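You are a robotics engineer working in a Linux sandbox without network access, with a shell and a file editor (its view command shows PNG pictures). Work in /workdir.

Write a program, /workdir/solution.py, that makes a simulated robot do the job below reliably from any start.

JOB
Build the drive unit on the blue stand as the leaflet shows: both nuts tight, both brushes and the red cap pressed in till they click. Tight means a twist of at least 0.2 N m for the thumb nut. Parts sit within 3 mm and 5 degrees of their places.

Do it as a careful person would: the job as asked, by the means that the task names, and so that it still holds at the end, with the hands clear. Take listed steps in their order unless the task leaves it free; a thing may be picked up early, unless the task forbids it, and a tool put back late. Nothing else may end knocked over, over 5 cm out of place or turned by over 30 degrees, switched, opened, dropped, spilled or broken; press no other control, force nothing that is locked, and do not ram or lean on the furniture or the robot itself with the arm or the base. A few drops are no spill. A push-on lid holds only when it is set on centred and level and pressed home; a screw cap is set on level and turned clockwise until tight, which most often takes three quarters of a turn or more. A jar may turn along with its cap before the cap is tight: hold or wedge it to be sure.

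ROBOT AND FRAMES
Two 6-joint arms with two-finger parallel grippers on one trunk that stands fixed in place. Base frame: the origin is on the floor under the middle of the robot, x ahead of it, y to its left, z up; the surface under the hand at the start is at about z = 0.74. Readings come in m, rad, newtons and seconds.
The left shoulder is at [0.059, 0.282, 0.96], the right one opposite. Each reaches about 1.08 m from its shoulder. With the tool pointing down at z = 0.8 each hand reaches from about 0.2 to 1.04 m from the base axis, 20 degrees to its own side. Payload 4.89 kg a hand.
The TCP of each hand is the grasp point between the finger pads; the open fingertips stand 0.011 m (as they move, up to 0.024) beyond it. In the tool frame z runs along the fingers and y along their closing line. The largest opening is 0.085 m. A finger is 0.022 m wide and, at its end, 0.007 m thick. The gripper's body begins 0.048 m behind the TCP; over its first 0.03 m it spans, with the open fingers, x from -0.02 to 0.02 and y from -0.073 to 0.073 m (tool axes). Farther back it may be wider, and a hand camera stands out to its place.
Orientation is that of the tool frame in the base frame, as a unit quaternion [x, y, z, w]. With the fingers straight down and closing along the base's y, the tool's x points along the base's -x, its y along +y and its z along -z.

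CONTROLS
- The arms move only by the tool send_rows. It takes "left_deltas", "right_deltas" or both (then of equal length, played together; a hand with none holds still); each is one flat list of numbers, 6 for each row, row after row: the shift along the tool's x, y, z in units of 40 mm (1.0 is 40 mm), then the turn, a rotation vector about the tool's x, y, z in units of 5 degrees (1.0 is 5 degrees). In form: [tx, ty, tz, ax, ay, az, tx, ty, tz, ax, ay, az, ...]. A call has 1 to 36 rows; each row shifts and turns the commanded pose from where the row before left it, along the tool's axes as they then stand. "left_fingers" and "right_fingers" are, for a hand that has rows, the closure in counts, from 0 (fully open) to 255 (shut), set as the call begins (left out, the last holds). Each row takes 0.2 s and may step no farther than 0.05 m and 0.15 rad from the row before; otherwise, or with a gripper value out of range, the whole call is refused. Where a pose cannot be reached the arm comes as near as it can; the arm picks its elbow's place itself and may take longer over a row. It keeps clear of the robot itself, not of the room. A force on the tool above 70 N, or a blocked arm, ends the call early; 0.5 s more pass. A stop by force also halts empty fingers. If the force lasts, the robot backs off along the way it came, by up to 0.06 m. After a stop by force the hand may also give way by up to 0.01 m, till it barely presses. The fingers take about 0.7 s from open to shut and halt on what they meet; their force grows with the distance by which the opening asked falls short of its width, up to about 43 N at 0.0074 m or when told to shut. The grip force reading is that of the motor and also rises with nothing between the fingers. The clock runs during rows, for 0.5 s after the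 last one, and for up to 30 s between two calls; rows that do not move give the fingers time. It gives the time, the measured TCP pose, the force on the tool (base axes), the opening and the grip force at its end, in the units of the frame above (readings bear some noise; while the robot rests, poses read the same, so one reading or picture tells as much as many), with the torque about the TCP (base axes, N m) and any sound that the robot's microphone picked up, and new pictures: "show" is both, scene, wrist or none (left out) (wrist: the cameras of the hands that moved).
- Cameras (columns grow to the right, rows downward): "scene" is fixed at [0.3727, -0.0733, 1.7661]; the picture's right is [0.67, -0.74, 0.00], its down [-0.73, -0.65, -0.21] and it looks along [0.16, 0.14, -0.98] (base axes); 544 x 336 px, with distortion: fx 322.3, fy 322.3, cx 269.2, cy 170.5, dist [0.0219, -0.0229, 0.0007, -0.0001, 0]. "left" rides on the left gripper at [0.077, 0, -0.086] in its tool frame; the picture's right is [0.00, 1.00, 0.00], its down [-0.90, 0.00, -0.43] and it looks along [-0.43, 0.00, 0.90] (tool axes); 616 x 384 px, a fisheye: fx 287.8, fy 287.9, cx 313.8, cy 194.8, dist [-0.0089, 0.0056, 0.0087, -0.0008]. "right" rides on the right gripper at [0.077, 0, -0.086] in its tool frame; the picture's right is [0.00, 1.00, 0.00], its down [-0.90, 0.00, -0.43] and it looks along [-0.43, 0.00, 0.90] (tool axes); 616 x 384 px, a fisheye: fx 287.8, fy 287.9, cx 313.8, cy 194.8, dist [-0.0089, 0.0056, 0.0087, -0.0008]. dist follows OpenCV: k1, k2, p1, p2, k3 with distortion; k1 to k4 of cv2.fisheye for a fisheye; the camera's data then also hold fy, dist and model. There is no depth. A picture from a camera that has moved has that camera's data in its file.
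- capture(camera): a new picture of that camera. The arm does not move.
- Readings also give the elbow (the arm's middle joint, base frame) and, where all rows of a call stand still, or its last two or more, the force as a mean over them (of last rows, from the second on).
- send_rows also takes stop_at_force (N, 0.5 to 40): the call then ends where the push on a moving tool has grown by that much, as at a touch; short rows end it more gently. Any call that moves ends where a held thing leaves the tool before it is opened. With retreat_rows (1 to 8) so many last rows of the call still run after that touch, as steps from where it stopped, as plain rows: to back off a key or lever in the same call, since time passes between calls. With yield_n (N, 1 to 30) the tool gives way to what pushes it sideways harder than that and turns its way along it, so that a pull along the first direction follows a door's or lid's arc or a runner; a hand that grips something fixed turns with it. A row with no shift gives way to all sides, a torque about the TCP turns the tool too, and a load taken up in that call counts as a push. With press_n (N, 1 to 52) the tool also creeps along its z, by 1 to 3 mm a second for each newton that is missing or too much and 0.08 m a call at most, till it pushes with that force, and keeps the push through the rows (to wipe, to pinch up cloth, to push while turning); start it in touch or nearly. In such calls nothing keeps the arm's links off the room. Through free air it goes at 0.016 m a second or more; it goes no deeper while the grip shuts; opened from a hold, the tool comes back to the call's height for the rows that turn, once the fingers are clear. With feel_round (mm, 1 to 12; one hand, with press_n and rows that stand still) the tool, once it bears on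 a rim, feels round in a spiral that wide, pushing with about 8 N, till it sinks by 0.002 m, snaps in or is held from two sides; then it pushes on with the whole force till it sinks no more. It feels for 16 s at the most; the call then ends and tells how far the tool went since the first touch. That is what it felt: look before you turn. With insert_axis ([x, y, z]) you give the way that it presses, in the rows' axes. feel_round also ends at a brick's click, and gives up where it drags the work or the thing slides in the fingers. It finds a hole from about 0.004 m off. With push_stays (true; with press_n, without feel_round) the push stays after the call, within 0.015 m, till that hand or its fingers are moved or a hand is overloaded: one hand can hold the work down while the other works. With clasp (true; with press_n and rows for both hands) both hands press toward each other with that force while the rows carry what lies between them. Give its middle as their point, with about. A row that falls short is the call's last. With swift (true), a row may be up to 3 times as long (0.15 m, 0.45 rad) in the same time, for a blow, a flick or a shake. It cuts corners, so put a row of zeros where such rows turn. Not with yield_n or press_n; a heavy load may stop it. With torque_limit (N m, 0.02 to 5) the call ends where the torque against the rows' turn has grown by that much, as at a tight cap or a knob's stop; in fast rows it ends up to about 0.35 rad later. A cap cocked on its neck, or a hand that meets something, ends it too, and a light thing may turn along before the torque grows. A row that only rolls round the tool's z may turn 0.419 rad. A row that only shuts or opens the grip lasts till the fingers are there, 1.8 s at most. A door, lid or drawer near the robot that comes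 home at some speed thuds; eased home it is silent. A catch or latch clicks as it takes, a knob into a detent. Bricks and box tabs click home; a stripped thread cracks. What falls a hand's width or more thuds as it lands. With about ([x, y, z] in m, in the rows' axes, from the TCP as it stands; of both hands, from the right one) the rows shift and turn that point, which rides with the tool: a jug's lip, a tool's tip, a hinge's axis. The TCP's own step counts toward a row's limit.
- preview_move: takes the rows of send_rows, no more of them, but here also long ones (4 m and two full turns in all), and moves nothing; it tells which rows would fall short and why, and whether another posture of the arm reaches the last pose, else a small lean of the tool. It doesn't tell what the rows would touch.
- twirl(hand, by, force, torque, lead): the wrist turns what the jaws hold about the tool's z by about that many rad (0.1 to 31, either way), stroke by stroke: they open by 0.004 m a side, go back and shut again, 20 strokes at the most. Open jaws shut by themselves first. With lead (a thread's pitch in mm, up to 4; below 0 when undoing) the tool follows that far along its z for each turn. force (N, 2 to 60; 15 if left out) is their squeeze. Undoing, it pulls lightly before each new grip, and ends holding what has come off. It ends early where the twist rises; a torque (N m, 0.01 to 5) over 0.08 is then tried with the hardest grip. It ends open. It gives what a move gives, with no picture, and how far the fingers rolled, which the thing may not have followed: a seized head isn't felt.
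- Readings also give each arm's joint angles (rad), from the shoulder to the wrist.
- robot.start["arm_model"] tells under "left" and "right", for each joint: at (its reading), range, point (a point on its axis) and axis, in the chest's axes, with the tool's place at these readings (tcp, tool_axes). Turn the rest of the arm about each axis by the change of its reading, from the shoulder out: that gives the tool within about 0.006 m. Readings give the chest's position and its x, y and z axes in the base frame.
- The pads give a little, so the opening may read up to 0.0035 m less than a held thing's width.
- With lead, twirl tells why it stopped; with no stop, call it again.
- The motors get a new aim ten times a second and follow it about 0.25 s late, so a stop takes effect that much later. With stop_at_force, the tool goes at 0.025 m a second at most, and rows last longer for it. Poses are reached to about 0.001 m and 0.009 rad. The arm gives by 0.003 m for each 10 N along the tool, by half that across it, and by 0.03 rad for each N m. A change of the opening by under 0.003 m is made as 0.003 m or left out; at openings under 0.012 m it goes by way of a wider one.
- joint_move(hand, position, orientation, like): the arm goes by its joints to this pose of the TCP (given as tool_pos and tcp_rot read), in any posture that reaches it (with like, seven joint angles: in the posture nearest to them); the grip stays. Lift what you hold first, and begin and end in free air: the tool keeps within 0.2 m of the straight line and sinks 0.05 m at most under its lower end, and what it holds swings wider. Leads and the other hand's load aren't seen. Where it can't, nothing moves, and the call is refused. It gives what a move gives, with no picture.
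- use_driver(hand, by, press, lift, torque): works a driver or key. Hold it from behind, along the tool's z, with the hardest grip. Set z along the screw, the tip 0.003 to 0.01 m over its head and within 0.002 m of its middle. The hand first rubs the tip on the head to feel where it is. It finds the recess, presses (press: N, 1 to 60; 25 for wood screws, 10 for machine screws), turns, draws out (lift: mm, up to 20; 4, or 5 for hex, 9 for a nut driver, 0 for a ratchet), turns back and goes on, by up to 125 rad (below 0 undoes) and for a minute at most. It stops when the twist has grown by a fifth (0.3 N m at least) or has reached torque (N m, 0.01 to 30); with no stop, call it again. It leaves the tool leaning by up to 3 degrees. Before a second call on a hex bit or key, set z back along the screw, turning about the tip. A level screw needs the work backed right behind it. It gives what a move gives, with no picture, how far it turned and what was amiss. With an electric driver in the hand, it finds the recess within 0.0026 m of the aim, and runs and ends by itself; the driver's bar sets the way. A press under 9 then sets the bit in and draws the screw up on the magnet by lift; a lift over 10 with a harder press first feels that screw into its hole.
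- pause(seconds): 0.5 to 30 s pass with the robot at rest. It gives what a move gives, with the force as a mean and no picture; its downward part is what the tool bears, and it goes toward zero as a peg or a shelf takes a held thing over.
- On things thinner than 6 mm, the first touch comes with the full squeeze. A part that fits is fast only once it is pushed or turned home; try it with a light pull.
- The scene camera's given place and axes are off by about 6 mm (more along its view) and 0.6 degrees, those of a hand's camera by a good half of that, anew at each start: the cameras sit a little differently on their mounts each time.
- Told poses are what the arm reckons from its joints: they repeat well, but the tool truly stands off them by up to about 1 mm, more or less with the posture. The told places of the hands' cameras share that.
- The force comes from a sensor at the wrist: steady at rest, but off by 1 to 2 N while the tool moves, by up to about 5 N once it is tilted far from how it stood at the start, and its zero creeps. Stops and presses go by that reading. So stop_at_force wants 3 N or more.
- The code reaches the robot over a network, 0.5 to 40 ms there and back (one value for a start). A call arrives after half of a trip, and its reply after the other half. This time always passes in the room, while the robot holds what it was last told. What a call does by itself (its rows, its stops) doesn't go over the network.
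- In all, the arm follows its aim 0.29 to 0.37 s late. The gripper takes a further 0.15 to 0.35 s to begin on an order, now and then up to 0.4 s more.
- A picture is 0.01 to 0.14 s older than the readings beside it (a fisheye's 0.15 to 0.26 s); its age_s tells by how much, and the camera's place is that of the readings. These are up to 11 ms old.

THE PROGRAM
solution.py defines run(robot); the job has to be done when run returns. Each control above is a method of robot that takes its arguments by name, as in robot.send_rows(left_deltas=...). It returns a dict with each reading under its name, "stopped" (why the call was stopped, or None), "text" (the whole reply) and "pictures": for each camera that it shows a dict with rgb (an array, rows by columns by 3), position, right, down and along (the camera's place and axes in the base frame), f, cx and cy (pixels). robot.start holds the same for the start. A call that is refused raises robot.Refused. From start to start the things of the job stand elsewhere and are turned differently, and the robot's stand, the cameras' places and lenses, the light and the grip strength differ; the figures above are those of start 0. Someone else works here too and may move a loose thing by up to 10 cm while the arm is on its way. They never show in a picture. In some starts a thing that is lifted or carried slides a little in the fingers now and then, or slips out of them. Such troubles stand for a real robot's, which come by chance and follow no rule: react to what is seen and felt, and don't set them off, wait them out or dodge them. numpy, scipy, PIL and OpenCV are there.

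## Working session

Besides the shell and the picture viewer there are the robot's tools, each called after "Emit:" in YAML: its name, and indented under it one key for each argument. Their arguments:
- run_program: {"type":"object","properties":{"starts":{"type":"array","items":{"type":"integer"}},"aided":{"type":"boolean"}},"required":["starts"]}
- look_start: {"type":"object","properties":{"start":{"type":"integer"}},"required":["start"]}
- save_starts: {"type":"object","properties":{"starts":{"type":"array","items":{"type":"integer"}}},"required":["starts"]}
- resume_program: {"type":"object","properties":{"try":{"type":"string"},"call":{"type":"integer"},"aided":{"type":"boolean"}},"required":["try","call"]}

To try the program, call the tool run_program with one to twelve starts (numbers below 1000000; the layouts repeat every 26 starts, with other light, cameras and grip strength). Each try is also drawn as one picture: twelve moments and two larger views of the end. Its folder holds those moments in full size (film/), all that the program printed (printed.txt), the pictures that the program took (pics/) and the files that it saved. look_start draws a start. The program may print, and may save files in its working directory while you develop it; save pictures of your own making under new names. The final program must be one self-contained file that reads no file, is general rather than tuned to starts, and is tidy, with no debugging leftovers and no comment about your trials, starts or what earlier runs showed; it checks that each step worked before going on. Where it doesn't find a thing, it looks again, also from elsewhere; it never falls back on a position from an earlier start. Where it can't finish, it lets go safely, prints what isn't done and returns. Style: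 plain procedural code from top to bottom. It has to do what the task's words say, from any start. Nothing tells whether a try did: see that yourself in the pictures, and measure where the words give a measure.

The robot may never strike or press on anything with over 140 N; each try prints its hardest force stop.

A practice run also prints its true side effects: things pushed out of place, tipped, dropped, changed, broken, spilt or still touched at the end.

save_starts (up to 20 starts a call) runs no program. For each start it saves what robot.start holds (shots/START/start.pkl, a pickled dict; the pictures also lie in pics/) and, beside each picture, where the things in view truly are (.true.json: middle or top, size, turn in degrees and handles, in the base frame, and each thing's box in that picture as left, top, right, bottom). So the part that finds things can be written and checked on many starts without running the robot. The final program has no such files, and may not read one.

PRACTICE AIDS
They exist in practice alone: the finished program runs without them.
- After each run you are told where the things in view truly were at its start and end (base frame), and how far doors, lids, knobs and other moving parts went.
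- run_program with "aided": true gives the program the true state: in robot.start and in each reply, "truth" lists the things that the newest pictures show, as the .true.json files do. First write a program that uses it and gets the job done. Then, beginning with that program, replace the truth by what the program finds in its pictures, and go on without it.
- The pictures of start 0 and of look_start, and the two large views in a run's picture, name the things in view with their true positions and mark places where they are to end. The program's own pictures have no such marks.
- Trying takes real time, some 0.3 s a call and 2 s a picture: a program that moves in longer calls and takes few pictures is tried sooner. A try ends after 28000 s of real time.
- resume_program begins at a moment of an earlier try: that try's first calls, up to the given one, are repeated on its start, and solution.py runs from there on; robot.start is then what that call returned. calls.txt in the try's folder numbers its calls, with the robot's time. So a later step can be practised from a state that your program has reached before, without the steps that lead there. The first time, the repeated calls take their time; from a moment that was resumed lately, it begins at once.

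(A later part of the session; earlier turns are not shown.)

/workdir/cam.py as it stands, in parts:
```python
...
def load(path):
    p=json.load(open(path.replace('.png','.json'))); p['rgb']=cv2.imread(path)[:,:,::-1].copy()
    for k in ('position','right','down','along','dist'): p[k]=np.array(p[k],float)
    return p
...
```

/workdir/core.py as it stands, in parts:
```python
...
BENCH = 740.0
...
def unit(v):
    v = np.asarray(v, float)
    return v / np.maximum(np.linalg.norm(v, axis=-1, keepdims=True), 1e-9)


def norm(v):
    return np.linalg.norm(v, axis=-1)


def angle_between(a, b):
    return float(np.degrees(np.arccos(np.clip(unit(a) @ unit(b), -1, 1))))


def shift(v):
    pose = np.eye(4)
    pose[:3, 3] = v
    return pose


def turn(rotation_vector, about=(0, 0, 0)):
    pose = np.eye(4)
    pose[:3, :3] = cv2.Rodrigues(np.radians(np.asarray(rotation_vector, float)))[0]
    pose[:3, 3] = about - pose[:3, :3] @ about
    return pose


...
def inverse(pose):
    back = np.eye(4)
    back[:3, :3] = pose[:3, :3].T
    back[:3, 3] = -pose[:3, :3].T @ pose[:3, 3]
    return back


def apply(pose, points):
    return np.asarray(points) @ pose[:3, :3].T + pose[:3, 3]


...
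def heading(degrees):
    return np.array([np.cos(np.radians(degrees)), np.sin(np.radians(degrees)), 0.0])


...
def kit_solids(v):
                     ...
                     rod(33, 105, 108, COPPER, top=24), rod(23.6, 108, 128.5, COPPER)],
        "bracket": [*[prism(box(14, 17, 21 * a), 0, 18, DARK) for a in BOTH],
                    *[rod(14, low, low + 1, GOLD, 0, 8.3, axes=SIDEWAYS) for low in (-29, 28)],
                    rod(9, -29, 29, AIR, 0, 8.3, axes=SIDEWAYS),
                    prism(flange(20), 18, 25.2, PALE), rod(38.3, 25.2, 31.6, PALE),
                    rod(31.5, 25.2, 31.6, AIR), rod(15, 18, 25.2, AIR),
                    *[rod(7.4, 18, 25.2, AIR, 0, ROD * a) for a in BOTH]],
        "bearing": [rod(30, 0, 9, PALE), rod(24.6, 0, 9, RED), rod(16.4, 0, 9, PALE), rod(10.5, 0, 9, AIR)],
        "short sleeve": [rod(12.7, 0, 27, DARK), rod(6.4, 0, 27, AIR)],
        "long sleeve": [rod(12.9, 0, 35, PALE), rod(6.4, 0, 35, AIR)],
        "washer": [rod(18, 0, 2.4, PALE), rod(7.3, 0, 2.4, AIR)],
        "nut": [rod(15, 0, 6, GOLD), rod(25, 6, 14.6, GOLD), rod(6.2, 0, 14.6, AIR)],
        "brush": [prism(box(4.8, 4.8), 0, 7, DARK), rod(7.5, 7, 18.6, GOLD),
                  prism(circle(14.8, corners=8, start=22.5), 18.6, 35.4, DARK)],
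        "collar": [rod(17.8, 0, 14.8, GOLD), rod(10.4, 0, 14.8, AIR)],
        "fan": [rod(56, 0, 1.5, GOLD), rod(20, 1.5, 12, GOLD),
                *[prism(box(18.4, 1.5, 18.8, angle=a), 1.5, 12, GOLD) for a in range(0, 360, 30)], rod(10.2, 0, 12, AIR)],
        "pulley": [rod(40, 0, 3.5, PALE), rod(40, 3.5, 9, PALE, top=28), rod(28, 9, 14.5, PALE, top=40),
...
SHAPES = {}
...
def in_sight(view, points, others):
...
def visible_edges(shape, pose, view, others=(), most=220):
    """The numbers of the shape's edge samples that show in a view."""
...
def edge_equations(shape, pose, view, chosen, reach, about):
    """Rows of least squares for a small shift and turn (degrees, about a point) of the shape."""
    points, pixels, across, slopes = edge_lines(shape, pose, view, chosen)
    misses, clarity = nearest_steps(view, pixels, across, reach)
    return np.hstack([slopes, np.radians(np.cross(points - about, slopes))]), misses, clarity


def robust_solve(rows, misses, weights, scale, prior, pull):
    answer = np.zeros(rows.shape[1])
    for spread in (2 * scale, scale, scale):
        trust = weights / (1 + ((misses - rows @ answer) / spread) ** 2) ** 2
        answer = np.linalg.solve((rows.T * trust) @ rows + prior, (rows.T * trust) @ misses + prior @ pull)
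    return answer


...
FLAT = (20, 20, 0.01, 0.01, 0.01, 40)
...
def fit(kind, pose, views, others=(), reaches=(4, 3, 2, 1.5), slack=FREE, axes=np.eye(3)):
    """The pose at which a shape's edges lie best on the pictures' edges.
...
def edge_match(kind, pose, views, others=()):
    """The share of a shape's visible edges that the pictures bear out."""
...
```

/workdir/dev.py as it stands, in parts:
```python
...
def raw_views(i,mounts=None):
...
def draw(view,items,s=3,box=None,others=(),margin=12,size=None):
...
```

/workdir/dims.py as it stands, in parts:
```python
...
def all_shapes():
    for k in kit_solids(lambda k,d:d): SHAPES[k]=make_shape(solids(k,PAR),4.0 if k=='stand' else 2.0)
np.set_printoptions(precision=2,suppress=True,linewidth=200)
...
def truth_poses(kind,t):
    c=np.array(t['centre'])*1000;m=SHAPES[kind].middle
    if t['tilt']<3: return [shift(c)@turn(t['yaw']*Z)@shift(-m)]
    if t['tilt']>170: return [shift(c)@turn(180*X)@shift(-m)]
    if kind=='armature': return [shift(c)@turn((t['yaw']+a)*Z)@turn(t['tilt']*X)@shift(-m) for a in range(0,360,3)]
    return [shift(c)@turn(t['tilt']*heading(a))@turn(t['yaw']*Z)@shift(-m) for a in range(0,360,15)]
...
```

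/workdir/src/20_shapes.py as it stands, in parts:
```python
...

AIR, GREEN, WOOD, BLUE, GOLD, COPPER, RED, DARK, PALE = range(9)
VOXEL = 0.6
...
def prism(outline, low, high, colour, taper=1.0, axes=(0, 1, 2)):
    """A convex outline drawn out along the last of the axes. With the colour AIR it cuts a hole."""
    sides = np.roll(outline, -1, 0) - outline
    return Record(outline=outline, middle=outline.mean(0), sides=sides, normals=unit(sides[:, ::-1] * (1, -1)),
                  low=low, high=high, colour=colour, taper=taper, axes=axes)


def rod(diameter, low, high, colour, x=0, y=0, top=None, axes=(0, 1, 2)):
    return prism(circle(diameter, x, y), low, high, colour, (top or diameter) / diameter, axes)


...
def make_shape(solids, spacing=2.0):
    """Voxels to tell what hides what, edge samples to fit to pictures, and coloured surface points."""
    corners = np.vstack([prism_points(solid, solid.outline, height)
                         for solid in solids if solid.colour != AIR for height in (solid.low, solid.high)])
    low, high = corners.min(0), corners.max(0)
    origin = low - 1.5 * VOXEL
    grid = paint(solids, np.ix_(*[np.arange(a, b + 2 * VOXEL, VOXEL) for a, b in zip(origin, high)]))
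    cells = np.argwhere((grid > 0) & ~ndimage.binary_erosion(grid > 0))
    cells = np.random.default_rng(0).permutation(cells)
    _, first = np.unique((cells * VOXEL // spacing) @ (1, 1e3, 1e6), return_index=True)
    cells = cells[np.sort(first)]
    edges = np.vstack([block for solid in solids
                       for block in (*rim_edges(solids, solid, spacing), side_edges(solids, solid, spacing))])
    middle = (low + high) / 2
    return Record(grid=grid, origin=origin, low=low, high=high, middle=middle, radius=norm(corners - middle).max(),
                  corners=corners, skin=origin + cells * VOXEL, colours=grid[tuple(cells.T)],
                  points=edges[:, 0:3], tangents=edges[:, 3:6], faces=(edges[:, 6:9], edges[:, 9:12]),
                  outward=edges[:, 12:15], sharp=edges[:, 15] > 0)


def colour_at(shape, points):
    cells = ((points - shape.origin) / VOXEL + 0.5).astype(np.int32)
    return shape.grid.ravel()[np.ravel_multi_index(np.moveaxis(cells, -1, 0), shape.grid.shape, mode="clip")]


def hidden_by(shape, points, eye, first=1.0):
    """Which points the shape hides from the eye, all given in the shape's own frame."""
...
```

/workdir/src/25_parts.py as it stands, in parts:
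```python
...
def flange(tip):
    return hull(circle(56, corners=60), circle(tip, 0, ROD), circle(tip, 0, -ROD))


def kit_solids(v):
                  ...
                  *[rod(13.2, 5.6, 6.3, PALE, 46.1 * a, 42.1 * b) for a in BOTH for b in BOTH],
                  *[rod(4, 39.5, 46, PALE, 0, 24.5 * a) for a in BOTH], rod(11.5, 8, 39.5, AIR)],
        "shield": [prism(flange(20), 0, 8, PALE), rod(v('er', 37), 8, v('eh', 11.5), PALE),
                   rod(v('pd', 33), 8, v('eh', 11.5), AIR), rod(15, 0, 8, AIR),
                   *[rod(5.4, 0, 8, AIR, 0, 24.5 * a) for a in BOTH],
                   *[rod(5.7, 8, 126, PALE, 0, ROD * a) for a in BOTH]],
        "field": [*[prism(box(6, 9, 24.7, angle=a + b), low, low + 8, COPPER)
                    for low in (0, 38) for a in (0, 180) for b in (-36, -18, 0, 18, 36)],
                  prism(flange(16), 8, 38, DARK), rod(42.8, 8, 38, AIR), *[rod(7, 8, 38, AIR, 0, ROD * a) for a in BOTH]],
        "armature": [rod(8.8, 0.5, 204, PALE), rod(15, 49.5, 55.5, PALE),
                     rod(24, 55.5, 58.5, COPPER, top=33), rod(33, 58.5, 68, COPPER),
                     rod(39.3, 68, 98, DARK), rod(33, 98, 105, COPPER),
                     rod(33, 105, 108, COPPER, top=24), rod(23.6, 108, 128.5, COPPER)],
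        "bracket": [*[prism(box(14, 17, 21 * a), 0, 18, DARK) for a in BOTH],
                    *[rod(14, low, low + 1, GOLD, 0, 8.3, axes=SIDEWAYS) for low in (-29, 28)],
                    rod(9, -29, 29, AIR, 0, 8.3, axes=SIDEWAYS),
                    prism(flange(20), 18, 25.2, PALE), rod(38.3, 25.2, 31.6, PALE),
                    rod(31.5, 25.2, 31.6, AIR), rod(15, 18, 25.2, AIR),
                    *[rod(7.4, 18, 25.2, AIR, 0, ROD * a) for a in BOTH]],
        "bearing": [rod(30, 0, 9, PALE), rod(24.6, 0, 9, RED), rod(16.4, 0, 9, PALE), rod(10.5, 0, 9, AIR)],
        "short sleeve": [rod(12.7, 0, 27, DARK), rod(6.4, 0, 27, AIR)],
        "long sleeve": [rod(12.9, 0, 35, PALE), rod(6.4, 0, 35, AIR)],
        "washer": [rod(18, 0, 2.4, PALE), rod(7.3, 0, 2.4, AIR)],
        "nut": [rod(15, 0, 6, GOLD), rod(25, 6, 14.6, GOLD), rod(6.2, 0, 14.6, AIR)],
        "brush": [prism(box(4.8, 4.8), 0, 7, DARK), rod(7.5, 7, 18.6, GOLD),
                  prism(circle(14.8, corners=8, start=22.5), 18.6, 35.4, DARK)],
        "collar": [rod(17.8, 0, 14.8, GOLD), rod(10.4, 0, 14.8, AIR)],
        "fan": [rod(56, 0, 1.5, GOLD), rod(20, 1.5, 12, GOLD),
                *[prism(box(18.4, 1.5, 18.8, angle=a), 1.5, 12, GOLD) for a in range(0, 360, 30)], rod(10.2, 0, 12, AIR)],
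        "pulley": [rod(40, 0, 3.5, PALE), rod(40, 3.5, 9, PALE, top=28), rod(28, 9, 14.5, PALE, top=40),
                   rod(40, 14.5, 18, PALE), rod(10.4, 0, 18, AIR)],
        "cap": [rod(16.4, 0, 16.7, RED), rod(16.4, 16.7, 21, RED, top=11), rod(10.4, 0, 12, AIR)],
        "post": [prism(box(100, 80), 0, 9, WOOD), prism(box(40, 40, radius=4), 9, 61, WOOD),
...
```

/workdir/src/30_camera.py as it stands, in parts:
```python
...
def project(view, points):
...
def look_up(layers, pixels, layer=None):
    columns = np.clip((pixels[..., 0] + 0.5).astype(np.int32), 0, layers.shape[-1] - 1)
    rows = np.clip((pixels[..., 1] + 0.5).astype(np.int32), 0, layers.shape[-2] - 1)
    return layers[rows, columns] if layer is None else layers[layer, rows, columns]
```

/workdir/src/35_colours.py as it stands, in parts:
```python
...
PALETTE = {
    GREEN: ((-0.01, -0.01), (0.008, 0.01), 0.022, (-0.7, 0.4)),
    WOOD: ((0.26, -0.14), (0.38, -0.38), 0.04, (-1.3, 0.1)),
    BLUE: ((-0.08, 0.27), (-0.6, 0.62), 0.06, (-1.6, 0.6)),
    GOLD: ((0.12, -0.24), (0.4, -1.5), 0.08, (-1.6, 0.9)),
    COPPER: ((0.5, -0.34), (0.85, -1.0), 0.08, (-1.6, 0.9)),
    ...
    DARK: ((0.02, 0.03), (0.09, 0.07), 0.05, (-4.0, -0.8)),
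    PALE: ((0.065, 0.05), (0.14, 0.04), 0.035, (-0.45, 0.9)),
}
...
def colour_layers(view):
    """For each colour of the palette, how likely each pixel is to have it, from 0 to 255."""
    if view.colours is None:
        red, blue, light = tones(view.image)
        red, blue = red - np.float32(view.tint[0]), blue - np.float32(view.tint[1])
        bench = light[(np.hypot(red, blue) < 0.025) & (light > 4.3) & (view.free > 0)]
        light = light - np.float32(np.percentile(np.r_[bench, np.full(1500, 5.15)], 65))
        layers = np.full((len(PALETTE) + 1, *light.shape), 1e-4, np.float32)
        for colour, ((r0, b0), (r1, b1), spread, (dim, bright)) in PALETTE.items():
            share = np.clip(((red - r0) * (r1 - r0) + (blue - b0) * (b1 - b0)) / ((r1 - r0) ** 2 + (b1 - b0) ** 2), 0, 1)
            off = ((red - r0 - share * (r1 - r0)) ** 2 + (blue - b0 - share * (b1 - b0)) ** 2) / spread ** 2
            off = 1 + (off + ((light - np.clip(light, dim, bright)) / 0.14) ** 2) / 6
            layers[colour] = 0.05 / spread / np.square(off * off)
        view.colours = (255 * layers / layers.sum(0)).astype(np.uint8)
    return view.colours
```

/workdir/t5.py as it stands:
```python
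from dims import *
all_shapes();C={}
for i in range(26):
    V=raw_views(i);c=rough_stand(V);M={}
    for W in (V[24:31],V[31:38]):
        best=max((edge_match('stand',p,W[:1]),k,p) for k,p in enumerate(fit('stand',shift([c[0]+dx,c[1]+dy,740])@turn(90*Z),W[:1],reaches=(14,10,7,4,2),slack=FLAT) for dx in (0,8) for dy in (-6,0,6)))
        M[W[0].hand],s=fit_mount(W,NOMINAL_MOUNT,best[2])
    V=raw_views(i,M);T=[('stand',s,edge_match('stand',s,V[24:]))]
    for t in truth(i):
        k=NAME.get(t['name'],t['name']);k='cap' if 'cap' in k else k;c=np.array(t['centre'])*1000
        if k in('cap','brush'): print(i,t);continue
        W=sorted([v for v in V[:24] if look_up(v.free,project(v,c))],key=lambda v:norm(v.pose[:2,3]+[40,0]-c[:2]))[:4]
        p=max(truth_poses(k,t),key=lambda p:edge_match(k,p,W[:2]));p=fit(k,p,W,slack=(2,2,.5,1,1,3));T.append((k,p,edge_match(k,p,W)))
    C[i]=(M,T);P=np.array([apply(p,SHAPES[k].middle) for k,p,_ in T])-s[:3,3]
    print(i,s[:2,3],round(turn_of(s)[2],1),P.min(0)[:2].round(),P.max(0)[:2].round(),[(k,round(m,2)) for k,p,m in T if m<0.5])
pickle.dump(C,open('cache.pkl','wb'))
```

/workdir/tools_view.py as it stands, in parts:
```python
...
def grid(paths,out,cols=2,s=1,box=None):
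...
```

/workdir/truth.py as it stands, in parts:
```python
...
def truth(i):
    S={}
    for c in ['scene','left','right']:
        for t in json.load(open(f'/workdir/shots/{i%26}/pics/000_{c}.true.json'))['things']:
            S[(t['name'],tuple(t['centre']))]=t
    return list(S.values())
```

View /workdir/view/d.png

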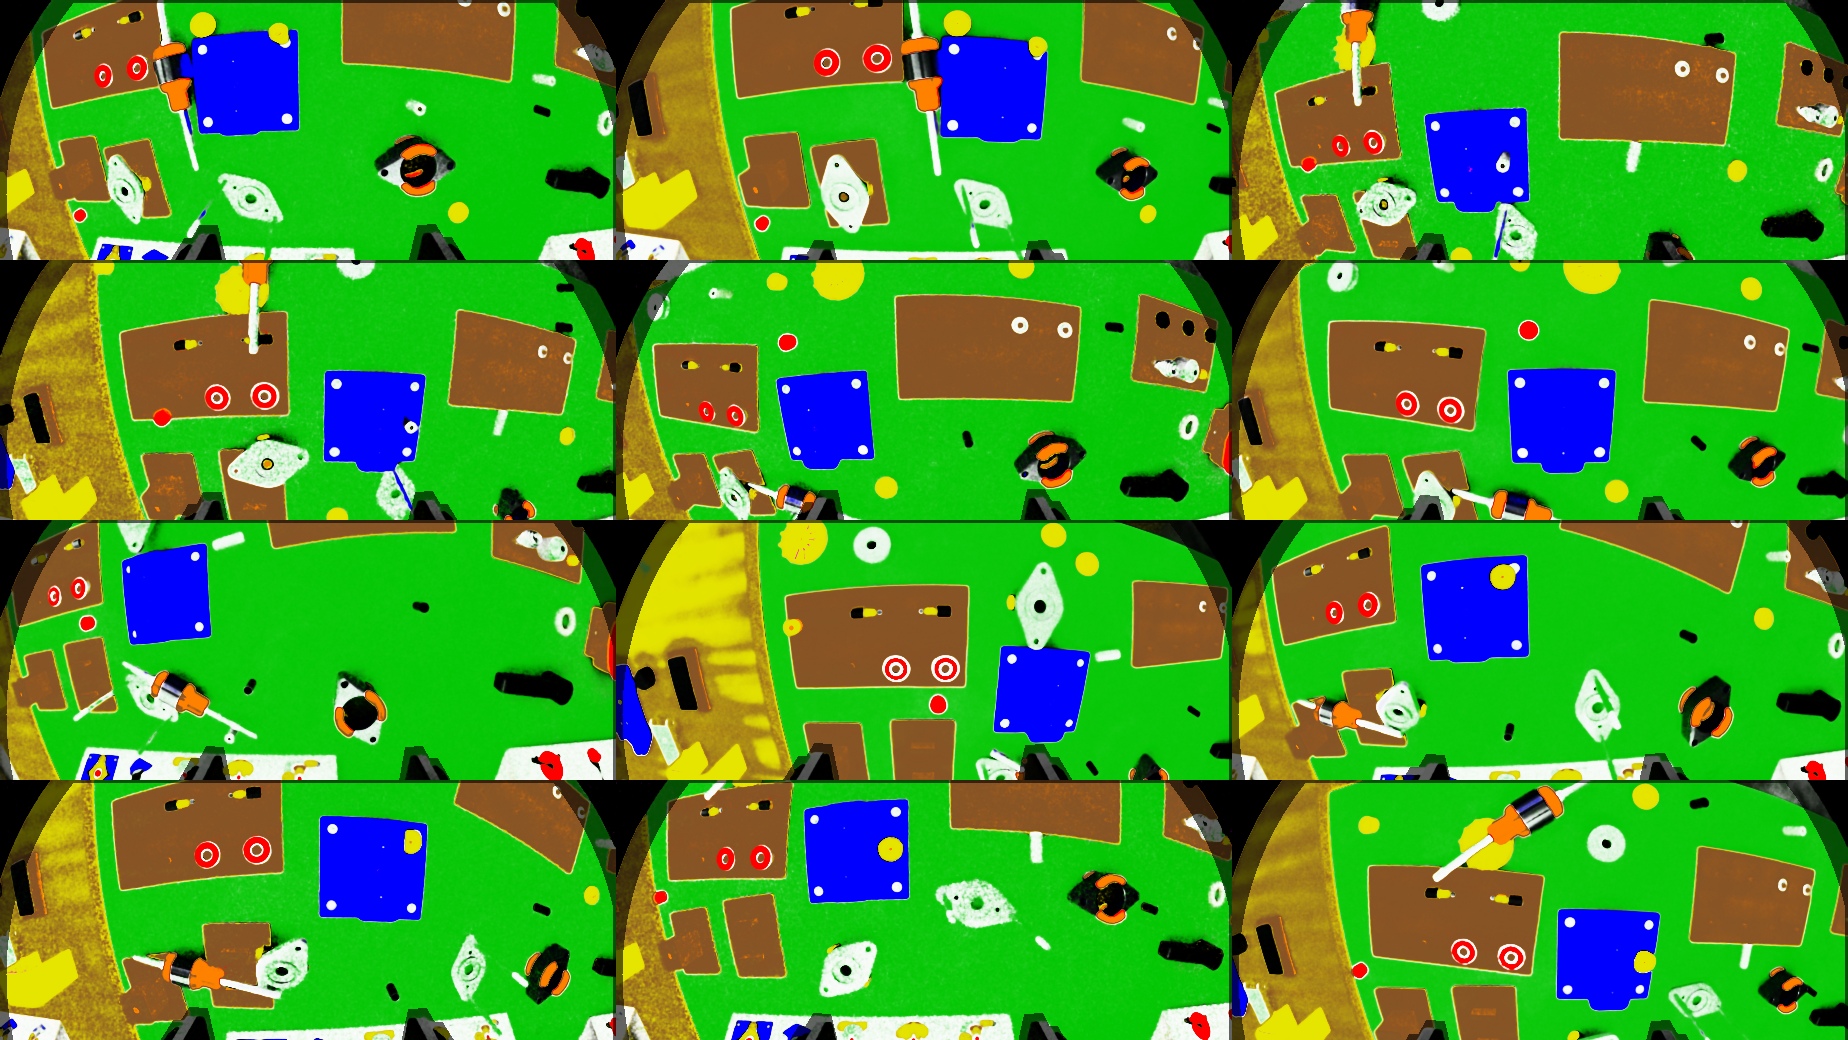

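```bash
cd /workdir && sed -i 's/GREEN: ((-0.01, -0.01), (0.008, 0.01), 0.022/GREEN: ((-0.015, -0.015), (0.003, 0.004), 0.022/; s/PALE: ((0.065, 0.05)/PALE: ((0.06, 0.045)/' src/35_colours.py && cat > src/45_find.py <<'EOF'
# ---------------------------------------------------------------- finding things

CELL, STOREY, STOREYS = 2.0, 4.0, 17


def resting_ways(tilts, spins=(0,), step=15):
    """Orientations to try, in groups that look too much alike to be told apart before they are fitted."""
    return [[turn(tilt * heading(way)) @ turn(spin * Z) @ (turn(way * Z) if tilt == 90 else np.eye(4))
             for way in range(0, 360, 360 if tilt in (0, 180) else step if tilt == 90 else 45) for spin in spins]
            for tilt in tilts]


def ways_to_try(kind, fallen):
    """A part that may have fallen could lie any way up."""
    half_turn = range(0, 180, 12)
    if kind in FIXTURES:
        return resting_ways([0], range(-24, 25, 3))
    if kind == "armature":
        return [[turn(way * Z) @ turn(tilt * X) for way in range(0, 360, 5)] for tilt in (78, 84, 90, 96, 102)]
    if kind in ("shield", "field", "bracket"):
        tilts = [0, 15, 32] if kind == "bracket" or fallen else [0]
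        return resting_ways(tilts + [180] * fallen, half_turn) + resting_ways([90] * fallen, (-27, 0, 27, 90), 10)
    if kind == "brush":
        return resting_ways([90] + [180] * fallen)
    if kind == "fan":
        return resting_ways([0] + [25, 90, 155, 180] * fallen, (0, 10, 20))
    if kind in ("nut", "cap"):
        return resting_ways([0, 25, 50, 90, 155, 180])
    return resting_ways([0, 25, 65, 90])


def colour_volume(views, low, high):
    """For cells in storeys over the bench: how much the views from above agree on each colour there."""
    places = np.stack(np.meshgrid(np.arange(low[0], high[0], CELL), np.arange(low[1], high[1], CELL), indexing="ij"), -1)
    cells = np.zeros((len(PALETTE) + 1, STOREYS, *places.shape[:2]), np.uint8)
    for storey in range(STOREYS):
        height = BENCH + STOREY * storey
        sums = np.zeros((*places.shape[:2], len(cells)), np.float32)
        sums[..., AIR] = 1
        for view in views:
            slant = norm(places - view.pose[:2, 3]) / (view.pose[2, 3] - height)
            near = slant < (0.7 if len(views) > 6 else 1.3)
            pixels = project(view, np.column_stack([places[near], np.full(near.sum(), height)]))
            weights = look_up(view.free, pixels) / (1 + (slant[near] / 0.35) ** 2) ** 1.5
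            sums[near] += (look_up(colour_layers(view), pixels, slice(None)) * weights.astype(np.float32)).T
        cells[:, storey] = np.moveaxis(255 * sums / sums.sum(-1, keepdims=True), -1, 0)
    return Record(cells=cells, places=places)


def template(shape, way, most=90):
    """Points on top of a shape turned that way, and points just beside it, with their colours and weights."""
    points = apply(way, shape.skin - shape.middle)
    floor = points[:, 2].min()
    order = np.argsort(points[:, 2])
    order = order[points[order, 2] - floor < STOREY * (STOREYS - 1)]
    size = int(shape.radius / CELL) + 6
    top = np.full((2 * size, 2 * size), -1)
    top[tuple(np.round(points[order, :2] / CELL).astype(int).T + size)] = np.arange(len(order))
    top = ndimage.grey_closing(top, 2 + int(shape.spacing > CELL))
    distance, nearest = ndimage.distance_transform_edt(top < 0, return_indices=True)
    blocks = []
    for zone, sign in ((top >= 0, 1), ((distance > 1.5) & (distance < 3), -1)):
        cells = np.random.default_rng(0).permutation(np.argwhere(zone))[:most]
        source = order[top[tuple(nearest[:, cells[:, 0], cells[:, 1]])]]
        colours = shape.colours[source]
        weights = np.bincount(colours)[colours] ** -0.5
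        blocks.append((cells - size, points[source, 2] - floor, colours, sign * weights / weights.sum() / 255))
    return [np.concatenate(column) for column in zip(*blocks)], -floor


def guesses(volume, kind, allowed, fallen, most):
    """The most likely places of a kind of thing; at each, the best pose of every group of orientations."""
    shape, (_, _, rows, columns) = SHAPES[kind], volume.cells.shape
    key = np.bincount(shape.colours, 1 + 4 * (shape.colours < DARK)).argmax()
    present = ndimage.uniform_filter(volume.cells[key, 1:11].max(0), 3) > 110
    reach = 1 + 2 * int(np.clip(0.5 * shape.radius, 4, 22) / CELL)
    stride = 1 if shape.radius < 25 else 2 if shape.radius < 110 else 3
    spots = np.argwhere((ndimage.maximum_filter(present, reach) & allowed)[::stride, ::stride]) * stride
    if not len(spots):
        return []
    places = volume.places[tuple(spots.T)]
    groups = []
    for ways in ways_to_try(kind, fallen):
        scores, poses = [], []
        for way in ways:
            (cells, heights, colours, weights), middle = template(shape, way)
            for lift in (0,) if kind in FIXTURES else (0, 7, 15):
                storeys = np.minimum(np.round((heights + lift) / STOREY).astype(int), STOREYS - 1)
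                offsets = ((colours.astype(int) * STOREYS + storeys) * rows + cells[:, 0]) * columns + cells[:, 1]
                found = volume.cells.take(np.add.outer(offsets, spots @ (columns, 1)), mode="clip")
                scores.append(weights.astype(np.float32) @ found.astype(np.float32))
                poses.append(shift((BENCH + lift + middle) * Z) @ way @ shift(-shape.middle))
        groups.append((np.max(scores, 0), np.argmax(scores, 0), poses))
    best, answer = np.max([scores for scores, _, _ in groups], 0), []
    while len(answer) < most and best.max() > 0.25:
        apart = norm(places - places[best.argmax()])
        picks = [(np.where(apart < 8, scores, -1), choice, poses) for scores, choice, poses in groups]
        answer.append([shift(np.r_[places[scores.argmax()], 0]) @ poses[choice[scores.argmax()]]
                       for scores, choice, poses in picks if scores.max() > best.max() - 0.2])
        best[apart < max(13, 0.6 * shape.radius)] = -1
    return answer


def colour_match(kind, pose, views, others=()):
    """How much of a shape shows its own colours, less how much of what lies just round it does so too."""
    shape, inside, outside = SHAPES[kind], [np.zeros(10)], [np.zeros(3)]
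    for view in views:
        eye, layers = apply(inverse(pose), view.pose[:3, 3]), colour_layers(view)
        shown = np.flatnonzero(~hidden_by(shape, shape.skin[:500], eye, 1.5))
        edges = visible_edges(shape, pose, view, most=120)
        ways = unit(shape.points[edges] - eye)
        aside = unit(np.cross(ways, shape.tangents[edges]))
        aside *= np.sign(np.sum(aside * shape.outward[edges], 1, keepdims=True))
        beside = shape.points[edges] + aside * (0.8 + norm(eye - shape.middle) / 150)
        clear = ~hidden_by(shape, beside + 250 * ways, eye)
        rim = colour_at(shape, shape.points[edges] - 0.9 * shape.outward[edges])
        for points, colours, found in ((shape.skin[shown], shape.colours[shown], inside), (beside[clear], rim[clear], outside)):
            points = apply(pose, points)
            found.append(look_up(layers, project(view, points), colours)[in_sight(view, points, others)] / 255)
    return np.concatenate(inside).mean() - np.concatenate(outside).mean()


def likeness(kind, pose, views, others=()):
    return (colour_match(kind, pose, views, others) + edge_match(kind, pose, views, others)) / 2


def middle_of(thing):
    return apply(thing.pose, SHAPES[thing.kind].middle)


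def skin_of(thing):
    return apply(thing.pose, SHAPES[thing.kind].skin)


def things_near(things, place, distance):
    return [thing for thing in things if norm(middle_of(thing) - place) < SHAPES[thing.kind].radius + distance]


def best_views(views, place, count):
    showing = [view for view in views if look_up(view.free, project(view, place))]
    return sorted(showing, key=lambda view: norm(view.pose[:3, 3] - place))[:count]


def overlap(thing, others):
    """The share of a thing's surface that would lie inside other things, their holes, or the bench."""
    points = skin_of(thing)[:300]
    inside = points[:, 2] < BENCH - 1.5
    for other in others:
        shape = SHAPES[other.kind]
        inside |= colour_at(Record(grid=shape.core, origin=shape.origin), apply(inverse(other.pose), points))
    return inside.mean()


def examine(kind, poses, views, known):
    """Fits each of several poses at one place, and gives the thing that explains the pictures best."""
    place = apply(poses[0], SHAPES[kind].middle)
    views = best_views(views, place, 6 if SHAPES[kind].radius > 60 else 4)
    near = things_near(known, place, SHAPES[kind].radius + 15)
    tall = [thing for thing in near if thing.kind != "board"]
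    options = []
    for pose in poses:
        slack = FLAT if kind in FIXTURES else (5, 5, 3, 0.01, 0.01, 10) if abs(pose[2, 2]) > 0.999 else (5, 5, 3, 8, 8, 10)
        thing = Record(kind=kind, pose=fit(kind, pose, views, tall, slack=slack), state="loose")
        thing.score = likeness(kind, thing.pose, views, tall) - overlap(thing, near)
        options.append(thing)
    return max(options, key=lambda thing: thing.score)


def find_things(volume, views, wanted, known, allowed, fallen=False):
    """Looks for the wanted kinds of things, the large ones first, as they may hide or mimic small ones."""
    found = []
    for kind in sorted(set(wanted), key=SEARCH_ORDER.index):
        count = wanted.count(kind)
        free = allowed.copy()
        for thing in known + found:
            if thing.kind not in FIXTURES + ("stand",) and SHAPES[kind].radius < 35:
                free &= ~footprint(volume, thing)
        options = [examine(kind, poses, views, known + found) for poses in guesses(volume, kind, free, fallen, count + 2)]
        chosen = []
        for thing in sorted(options, key=lambda thing: -thing.score):
            if len(chosen) < count and thing.score > 0.4 and overlap(thing, chosen) < 0.1:
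                chosen.append(thing)
        found += chosen
        LOG.append((kind, options))
    return found


def footprint(volume, thing):
    marks = np.zeros(volume.places.shape[:2], np.uint8)
    cells = np.round((skin_of(thing)[:, :2] - volume.places[0, 0]) / CELL).astype(int)
    marks[tuple(cells[np.all((cells >= 0) & (cells < marks.shape), 1)].T)] = 1
    return cv2.morphologyEx(marks, cv2.MORPH_CLOSE, np.ones((7, 7), np.uint8)) > 0


LOG = []
FIXTURES = ("board", "post", "cradle")
SEARCH_ORDER = FIXTURES + ("armature", "field", "shield", "bracket", "fan", "pulley", "bearing", "brush", "cap", "nut",
                           "collar", "washer", "long sleeve", "short sleeve")
KIT = ["shield", "short sleeve", "short sleeve", "bearing", "field", "long sleeve", "long sleeve", "armature", "bracket",
       "washer", "washer", "bearing", "nut", "nut", "brush", "brush", "collar", "fan", "pulley", "cap"]


EOF
python3 - <<'EOF'
s=open('/workdir/src/20_shapes.py').read()
s=s.replace("    return Record(grid=grid, origin","    core = ndimage.binary_erosion(ndimage.binary_fill_holes(grid > 0, np.ones((3, 3, 1))), iterations=2)\n    return Record(grid=grid, core=core, spacing=spacing, origin")
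open('/workdir/src/20_shapes.py','w').write(s)
s=open('/workdir/dims.py').read()
s=s.replace("4.0 if k=='stand' else 2.0","4.0 if k in FIXTURES+('stand',) else 2.0")
open('/workdir/dims.py','w').write(s)
EOF
cat > t7.py <<'EOF'
from dims import *
import sys
t=time.time();all_shapes();print('shapes',time.time()-t);C=pickle.load(open('cache.pkl','rb'))
for i in map(int,sys.argv[1:]):
    M,T=C[i];V=raw_views(i,M)[:24];st=Record(kind='stand',pose=T[0][1]);s=st.pose[:3,3];t=time.time();core.LOG.clear()
    vol=colour_volume(V,s-(290,400,0),s+(300,520,0));t1=time.time()-t
    rel=vol.places-s[:2];allowed=(rel[...,0]>-240)&(rel[...,0]<215)&(rel[...,1]>-350)&(rel[...,1]<430)
    F=find_things(vol,V,['board','board','post','cradle']+KIT,[st],allowed);t2=time.time()-t
    out=[]
    for k,p,m in T[1:]:
        c=apply(p,SHAPES[k].middle);f=min([f for f in F if f.kind==k],key=lambda f:norm(middle_of(f)-c),default=None)
        if f is None: out.append(f'MISS {k}');continue
        d=norm(middle_of(f)-c);a=angle_between(p[:3,2],f.pose[:3,2])
        if k not in('nut','armature','fan','bracket'): a=min(a,180-a)
        if d>3.5 or a>12: out.append(f'{k}@{c[:2].round()} d{d:.0f} a{a:.0f} s{f.score:.2f} true{likeness(k,p,best_views(V,c,4)):.2f}')
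    gaps=[]
    for k,o in core.LOG:
        n=(['board','board','post','cradle']+KIT).count(k);sc=sorted([x.score for x in o],reverse=True)+[0,0,0]
        if sc[n-1]<0.55 or sc[n-1]-sc[n]<0.12: gaps.append(f'{k} {sc[n-1]:.2f}/{sc[n]:.2f}')
    print(i,f'{t1:.0f}s {t2:.0f}s',out,'|',gaps,flush=True);pickle.dump(F,open(f'/tmp/F{i}.pkl','wb'))
EOF
(python3 t7.py 0 2 9 > /tmp/a.txt 2>&1 & python3 t7.py 14 16 8 > /tmp/b.txt 2>&1; wait); cat /tmp/a.txt /tmp/b.txt
```

```text
shapes 1.5769610404968262
0 4s 15s ['bracket@[694. -20.] d6 a11 s0.64 true0.57', 'bearing@[536. -27.] d3 a22 s0.54 true0.46', 'bearing@[541. -81.] d4 a0 s0.55 true0.40', 'nut@[658.  82.] d6 a0 s0.64 true0.63'] | ['cradle 0.61/0.51', 'armature 0.54/0.26', 'field 0.53/0.00', 'bearing 0.54/0.20', 'brush 0.48/0.14', 'nut 0.64/0.56', 'short sleeve 0.49/0.43']
2 4s 15s ['MISS field', 'washer@[506. 332.] d2 a19 s0.64 true0.64'] | ['field 0.25/-0.13', 'cap 0.75/0.73', 'washer 0.61/0.50']
9 4s 15s ['long sleeve@[649. 163.] d230 a90 s0.65 true0.52', 'washer@[482. 307.] d1 a22 s0.69 true0.69', 'washer@[468. 254.] d1 a24 s0.71 true0.70'] | ['cradle 0.49/0.37', 'armature 0.53/0.28', 'field 0.51/0.07', 'long sleeve 0.54/0.47', 'short sleeve 0.47/0.43']
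shapes 1.7941505908966064
14 4s 15s ['long sleeve@[380. 117.] d4 a0 s0.50 true0.54', 'nut@[387. 230.] d7 a42 s0.69 true0.66'] | ['cradle 0.53/0.41', 'armature 0.55/0.28', 'field 0.53/0.00', 'brush 0.51/0.31', 'collar 0.71/0.61', 'long sleeve 0.50/0.45', 'short sleeve 0.54/0.44']
16 3s 17s ['MISS field', 'long sleeve@[891.  26.] d231 a88 s0.82 true0.53', 'collar@[ 630. -349.] d2 a65 s0.61 true0.70'] | ['field 0.33/0.03', 'shield 0.63/0.55', 'brush 0.45/0.06', 'long sleeve 0.37/0.36']
8 3s 16s ['MISS field', 'MISS long sleeve', 'MISS long sleeve', 'fan@[849. 107.] d6 a0 s0.63 true0.58'] | ['armature 0.50/0.26', 'field 0.28/0.15', 'bearing 0.53/0.16', 'brush 0.46/0.29', 'long sleeve 0.30/0.27', 'short sleeve 0.55/0.43']
```

```bash
cd /workdir
cat > t5b.py <<'EOF'
from dims import *
all_shapes();C=pickle.load(open('cache.pkl','rb'));O={}
for i in range(26):
    M,T=C[i][:2];V=raw_views(i,M)[:24];T2=[T[0]]
    for (k,p,m),t in zip(T[1:],truth(i)):
        p=p.copy();p[:2,3]+=np.array(t['centre'][:2])*1000-apply(p,SHAPES[k].middle)[:2];T2.append((k,p,m))
    D=[]
    for v in V:
        d=np.zeros(3)
        for reach in (7,5,4,3,2,2):
            B=[edge_equations(SHAPES[k],p,v,ch,reach,p[:3,3]) for k,p,m in T2 if norm(p[:2,3]-v.pose[:2,3])<420 for ch in [visible_edges(SHAPES[k],p,v,most=80)] if len(ch)]
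            if not B: break
            r,mi,cl=(np.concatenate(c) for c in zip(*B));x=robust_solve(r[:,:3],mi,cl,.5*reach,np.diag([.1,.1,2]),d);v.pose=shift(-x)@v.pose;d-=x
        D.append(d)
    O[i]=(M,T2,np.array(D))
    if i in(0,14): print(np.array(D).T.round(1))
pickle.dump(O,open('cache.pkl','wb'))
EOF
python3 t5b.py; cat >> dims.py <<'EOF'
def survey(i):
    M,T,D=pickle.load(open('/workdir/cache.pkl','rb'))[i];V=raw_views(i,M)[:24]
    for v,d in zip(V,D): v.pose=shift(d)@v.pose
    return V,T
EOF
sed -i 's/M,T=C\[i\];V=raw_views(i,M)\[:24\];/V,T=survey(i);/' t7.py
```

```text
[[ 0.3 -0.8  0.4 -0.8  1.2  1.   2.1  0.9 -0.7 -0.5 -0.1 -0.3 -0.4 -0.8 -1.7 -3.1 -0.6 -0.6 -0.8 -0.3  1.7  2.4 -0.1  1.5]
 [-1.  -2.7 -1.2 -1.5 -2.6 -3.5 -1.3 -2.8 -1.7 -2.5 -1.6 -3.  -1.  -2.9 -0.9 -2.6 -3.  -4.4 -1.2 -2.2 -1.7 -0.7 -1.4 -1.7]
 [-1.2 -0.1 -2.  -0.5  0.1 -0.4 -0.3 -0.5 -0.6 -0.6 -0.6 -1.1 -0.8 -1.  -0.6 -0.9  0.6 -1.6 -0.  -0.3  0.2  0.3 -0.8  0.2]]
[[-1.9  0.5 -1.   3.5  2.6  6.9  0.6  2.9 -1.   1.6 -1.3  1.8 -0.4  0.8 -2.9  1.2 -1.6  0.6 -1.4  0.3 -1.   2.5 -1.1  2.3]
 [-0.4  1.7 -0.2 -0.4 -1.   1.  -1.6 -0.7 -1.2 -0.6 -0.1 -0.1 -0.4  0.1 -3.4  1.  -0.4 -0.9 -0.7  0.7 -1.  -0.2  0.1 -0.9]
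 [ 0.7  0.8  0.4  1.1  0.5  1.3 -0.6 -0.3  0.4 -1.1  0.7 -1.3  0.9  1.1  0.7  0.9  0.1  0.6  0.5  0.6  0.2 -0.6  1.7 -1.5]]
```

```bash
cd /workdir && python3 - <<'EOF'
s=open('/workdir/src/20_shapes.py').read()
s=s.replace("DARK, PALE = range(9)","DARK, PALE, IRON = range(10)")
s=s.replace("    middle = (low + high) / 2\n","""    steps = np.array(list(itertools.product(range(-2, 3), repeat=3)))
    normals = unit((np.pad(grid, 2)[tuple((cells + 2 + steps[:, None]).T)] == AIR) @ steps)
    middle = (low + high) / 2
""").replace("colours=grid[tuple(cells.T)],","normals=normals, colours=grid[tuple(cells.T)],")
open('/workdir/src/20_shapes.py','w').write(s)
s=open('/workdir/src/25_parts.py').read()
s=s.replace("prism(flange(16), 8, 38, DARK)","prism(flange(16), 8, 38, IRON)").replace("rod(39.3, 68, 98, DARK)","rod(39.3, 68, 98, IRON)").replace("0, 7, DARK)","0, 7, IRON)")
open('/workdir/src/25_parts.py','w').write(s)
s=open('/workdir/src/35_colours.py').read()
s=s.replace("np.full((len(PALETTE) + 1, *light.shape)","np.full((IRON + 1, *light.shape)").replace("    return view.colours","        view.colours[IRON] = view.colours[DARK] + view.colours[PALE]\n    return view.colours")
open('/workdir/src/35_colours.py','w').write(s)
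s=open('/workdir/src/45_find.py').read()
s=s.replace("len(PALETTE) + 1","IRON + 1").replace("255 * sums / sums.sum(-1, keepdims=True)","255 * sums / sums[..., :IRON].sum(-1, keepdims=True)")
a=s.index('def colour_match');b=s.index('def likeness')
s=s[:a]+'''def colour_match(kind, pose, views, others=()):
    """How much of a shape shows its own colours, less how much of what lies just round it does so too."""
    shape, sums = SHAPES[kind], np.array([(0.0, 5.0), (0.0, 3.0)])
    skin, normals, colours = shape.skin[:600], shape.normals[:600], shape.colours[:600]
    mirrors_the_bench = (colours >= PALE) & (normals @ pose[2, :3] < 0.4)
    for view in views:
        eye = apply(inverse(pose), view.pose[:3, 3])
        facing = np.clip(np.sum(normals * unit(eye - skin), 1), 0, 1) ** 2
        facing *= ~hidden_by(shape, skin + normals, eye) * np.where(mirrors_the_bench, 0.1, 1)
        edges = visible_edges(shape, pose, view, most=120)
        ways = unit(shape.points[edges] - eye)
        aside = unit(np.cross(ways, shape.tangents[edges]))
        aside *= np.sign(np.sum(aside * shape.outward[edges], 1, keepdims=True))
        beside = shape.points[edges] + aside * (0.8 + norm(eye - shape.middle) / 150)
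        clear = ~hidden_by(shape, beside + 250 * ways, eye)
        rim = colour_at(shape, shape.points[edges] - 0.9 * shape.outward[edges])
        for row, (points, expected, weights) in enumerate(((skin, colours, facing), (beside, rim, clear))):
            points = apply(pose, points)
            weights = weights * in_sight(view, points, others)
            sums[row] += weights @ (look_up(colour_layers(view), project(view, points), expected) / 255), weights.sum()
    return sums[0, 0] / sums[0, 1] - sums[1, 0] / sums[1, 1]


'''+s[b:]
s=s.replace('''def footprint(''','''def backdrop(volume, stand):
    """How far each cell lies behind the foot of a leaflet that stands at the back of the bench."""
    ahead = volume.places[..., 0] - stand.pose[0, 3]
    covered = cv2.morphologyEx((volume.cells[GREEN, 0] < 110).astype(np.uint8), cv2.MORPH_OPEN, np.ones((9, 61), np.uint8))
    covered = np.cumprod((covered & (ahead > 185))[::-1], 0)[::-1]
    return CELL * np.cumsum(covered, 0)


def footprint(''')
open('/workdir/src/45_find.py','w').write(s)
EOF
sed -i 's/&(rel\[...,1\]<430)/\&(rel[...,1]<430)\&(backdrop(vol,st)==0)/' t7.py
(python3 t7.py `seq 0 12` > /tmp/a.txt 2>&1 & python3 t7.py `seq 13 25` > /tmp/b.txt 2>&1; wait); cat /tmp/a.txt /tmp/b.txt
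```

```text
shapes 2.03127384185791
0 4s 16s [] | ['cradle 0.64/0.55']
1 4s 16s ['long sleeve@[507. 397.] d269 a0 s0.79 true0.78'] | ['shield 0.75/0.63', 'bearing 0.70/0.60', 'long sleeve 0.45/0.45']
2 4s 15s [] | ['cap 0.74/0.72']
3 4s 16s [] | ['cradle 0.55/0.44', 'cap 0.79/0.78']
4 5s 16s ['short sleeve@[630. 132.] d0 a13 s0.84 true0.65'] | ['shield 0.75/0.65']
5 4s 17s ['MISS pulley'] | ['cap 0.54/0.00']
6 4s 19s ['collar@[ 670. -188.] d1 a90 s0.74 true0.63'] | ['bearing 0.70/0.70', 'cap 0.59/0.55']
7 4s 16s ['short sleeve@[707. 118.] d258 a0 s0.76 true0.54'] | ['shield 0.74/0.64', 'short sleeve 0.45/0.42']
8 5s 18s ['bearing@[710.  23.] d5 a8 s0.54 true0.55', 'long sleeve@[858. 183.] d184 a89 s0.53 true0.68', 'long sleeve@[517. 397.] d564 a89 s0.53 true0.73'] | ['bearing 0.54/0.37', 'long sleeve 0.36/0.36']
9 4s 18s ['long sleeve@[648. 163.] d230 a90 s0.80 true0.52'] | ['cradle 0.58/0.52', 'shield 0.67/0.64', 'long sleeve 0.52/0.49']
10 4s 16s ['bracket@[613. -75.] d1 a14 s0.76 true0.61'] | ['cradle 0.70/0.59', 'brush 0.22/0.14']
11 4s 14s ['collar@[ 411. -139.] d4 a84 s0.58 true0.54', 'nut@[376. 155.] d2 a14 s0.82 true0.76'] | ['shield 0.74/0.63']
12 4s 14s [] | []
shapes 2.01993989944458
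13 4s 18s [] | ['shield 0.73/0.67', 'nut 0.70/0.59']
14 5s 17s [] | []
15 4s 16s ['bracket@[715.   4.] d2 a16 s0.75 true0.55'] | []
16 4s 19s ['long sleeve@[891.  27.] d231 a69 s0.55 true0.62'] | ['shield 0.75/0.66']
17 4s 17s [] | []
18 5s 19s [] | []
19 4s 16s ['long sleeve@[521. 415.] d396 a0 s0.80 true0.80'] | ['long sleeve 0.54/0.52']
20 4s 14s [] | []
21 3s 16s ['long sleeve@[706. 251.] d1 a25 s0.82 true0.48', 'long sleeve@[526. 295.] d186 a90 s0.82 true0.72', 'MISS fan'] | ['fan 0.26/0.21', 'long sleeve 0.41/0.40']
22 4s 17s ['armature@[ 376. -197.] d4 a2 s0.56 true0.53', 'collar@[ 586. -129.] d3 a14 s0.74 true0.77', 'fan@[ 405. -200.] d7 a0 s0.54 true0.31'] | ['shield 0.73/0.65', 'fan 0.54/0.26', 'brush 0.51/0.19', 'cap 0.48/0.00', 'short sleeve 0.57/0.48']
23 4s 15s ['short sleeve@[592. 213.] d261 a0 s0.65 true0.72'] | ['short sleeve 0.52/0.47']
24 4s 16s [] | []
25 3s 15s ['long sleeve@[730. 469.] d427 a88 s0.43 true0.78', 'long sleeve@[544. 230.] d410 a88 s0.43 true0.75'] | ['shield 0.70/0.61', 'long sleeve 0.29/0.28']
```

```bash
cd /workdir && python3 - <<'EOF'
s=open('/workdir/src/45_find.py').read()
s=s.replace("volume.cells[key, 1:11].max(0), 3) > 110","volume.cells[key, 1:14].max(0), 3) > 90")
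a=s.index('def find_things');b=s.index('def backdrop')
s=s[:a]+'''def find_things(volume, views, wanted, known, allowed, fallen=False):
    """Looks for the wanted kinds of things, the large ones first, as they may hide or mimic small ones."""
    found = []
    for kind in sorted(set(wanted), key=SEARCH_ORDER.index):
        count, free, options, chosen = wanted.count(kind), allowed.copy(), [], []
        for thing in known + found:
            if thing.kind not in FIXTURES + ("stand", "armature") and SHAPES[kind].radius < 25:
                free &= ~footprint(volume, thing)
        for poses in guesses(volume, kind, free, fallen, count + 9):
            options.append(examine(kind, poses, views, known + found))
            chosen = []
            for thing in sorted(options, key=lambda thing: -thing.score):
                if len(chosen) < count and thing.score > 0.45 and overlap(thing, chosen) < 0.1 and all(
                        norm(middle_of(thing) - middle_of(other)) > 12 for other in chosen):
                    chosen.append(thing)
            if len(chosen) == count and (chosen[-1].score > 0.8 or chosen[-1].score > 0.66 and len(options) > count + 1):
                break
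        found += chosen
        LOG.append((kind, options, chosen))
    return found


'''+s[b:]
open('/workdir/src/45_find.py','w').write(s)
s=open('/workdir/t7.py').read()
a=s.index('    for k,o in core.LOG');b=s.index('    print(i,f')
s=s[:a]+'''    for k,o,ch in core.LOG:
        n=(['board','board','post','cradle']+KIT).count(k);lo=ch[-1].score if len(ch)==n else 0;hi=max([x.score for x in o if all(norm(middle_of(x)-middle_of(c))>max(12,.4*SHAPES[k].radius) for c in ch)]+[0])
        if lo<0.58 or lo-hi<0.12: gaps.append(f'{k} {lo:.2f}/{hi:.2f}')
'''+s[b:]
open('/workdir/t7.py','w').write(s)
EOF
(python3 t7.py `seq 0 12` > /tmp/a.txt 2>&1 & python3 t7.py `seq 13 25` > /tmp/b.txt 2>&1; wait); cat /tmp/a.txt /tmp/b.txt | grep -v '\[\] | \[\]'
cat > t8.py <<'EOF'
from dims import *
import sys
all_shapes();ims=[]
for i in range(26):
    V,T=survey(i)
    for f in pickle.load(open(f'/tmp/F{i}.pkl','rb')):
        tilt=angle_between(f.pose[:3,2],Z)
        if (f.kind in('cap','nut','collar') and tilt>12) or (f.score<0.58 and f.kind not in FIXTURES):
            for v in best_views(V,middle_of(f),3)[::2]:
                im=draw(v,[(f.kind,f.pose)],size=158,margin=6);cv2.putText(im,f'{i} {f.kind[:6]} {tilt:.0f} {f.score:.2f}',(2,12),0,0.42,(0,255,255),1);ims.append(im)
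grid(ims,'view/d.png',12)
EOF
python3 t8.py
```

```text
shapes 1.6551198959350586
0 4s 19s [] | ['cradle 0.64/0.55', 'short sleeve 0.56/0.44']
1 4s 18s [] | ['shield 0.75/0.63']
3 4s 17s [] | ['cradle 0.55/0.51']
4 4s 16s ['short sleeve@[630. 132.] d0 a13 s0.84 true0.65'] | ['shield 0.75/0.65']
5 4s 18s ['pulley@[404.   6.] d10 a1 s0.52 true0.73'] | ['cradle 0.56/0.52', 'pulley 0.52/0.60', 'cap 0.54/0.00']
6 3s 18s ['collar@[ 670. -188.] d1 a90 s0.74 true0.63'] | []
7 4s 20s [] | ['shield 0.74/0.64', 'short sleeve 0.56/0.45']
8 4s 22s ['bearing@[710.  23.] d5 a8 s0.54 true0.55', 'long sleeve@[517. 397.] d403 a0 s0.73 true0.73'] | ['bearing 0.54/0.32', 'cap 0.00/0.61', 'long sleeve 0.53/0.52']
9 4s 17s ['long sleeve@[648. 163.] d230 a90 s0.80 true0.52'] | ['cradle 0.58/0.52', 'shield 0.67/0.64', 'long sleeve 0.52/0.49']
10 3s 16s ['bracket@[613. -75.] d1 a14 s0.76 true0.61'] | ['cradle 0.70/0.59']
11 4s 17s ['collar@[ 411. -139.] d4 a84 s0.58 true0.54', 'nut@[376. 155.] d2 a14 s0.82 true0.76'] | ['shield 0.74/0.63', 'collar 0.58/0.35']
shapes 1.6290152072906494
13 4s 16s [] | ['shield 0.73/0.67', 'nut 0.70/0.59']
14 5s 22s [] | ['cradle 0.56/0.51']
15 4s 18s ['bracket@[715.   4.] d2 a16 s0.75 true0.55'] | ['cap 0.57/0.00']
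16 4s 18s [] | ['shield 0.75/0.66']
18 4s 18s [] | ['cradle 0.56/0.38']
21 4s 19s ['long sleeve@[706. 251.] d1 a25 s0.82 true0.48'] | []
22 4s 17s ['armature@[ 376. -197.] d4 a2 s0.56 true0.53', 'collar@[ 586. -129.] d3 a14 s0.74 true0.77'] | ['armature 0.56/0.22', 'shield 0.73/0.65', 'brush 0.51/0.29', 'cap 0.48/0.00', 'short sleeve 0.57/0.48']
25 3s 19s ['long sleeve@[730. 469.] d116 a13 s0.58 true0.78', 'long sleeve@[544. 230.] d312 a13 s0.58 true0.75'] | ['shield 0.70/0.61', 'bearing 0.58/0.24', 'long sleeve 0.45/0.43']
```

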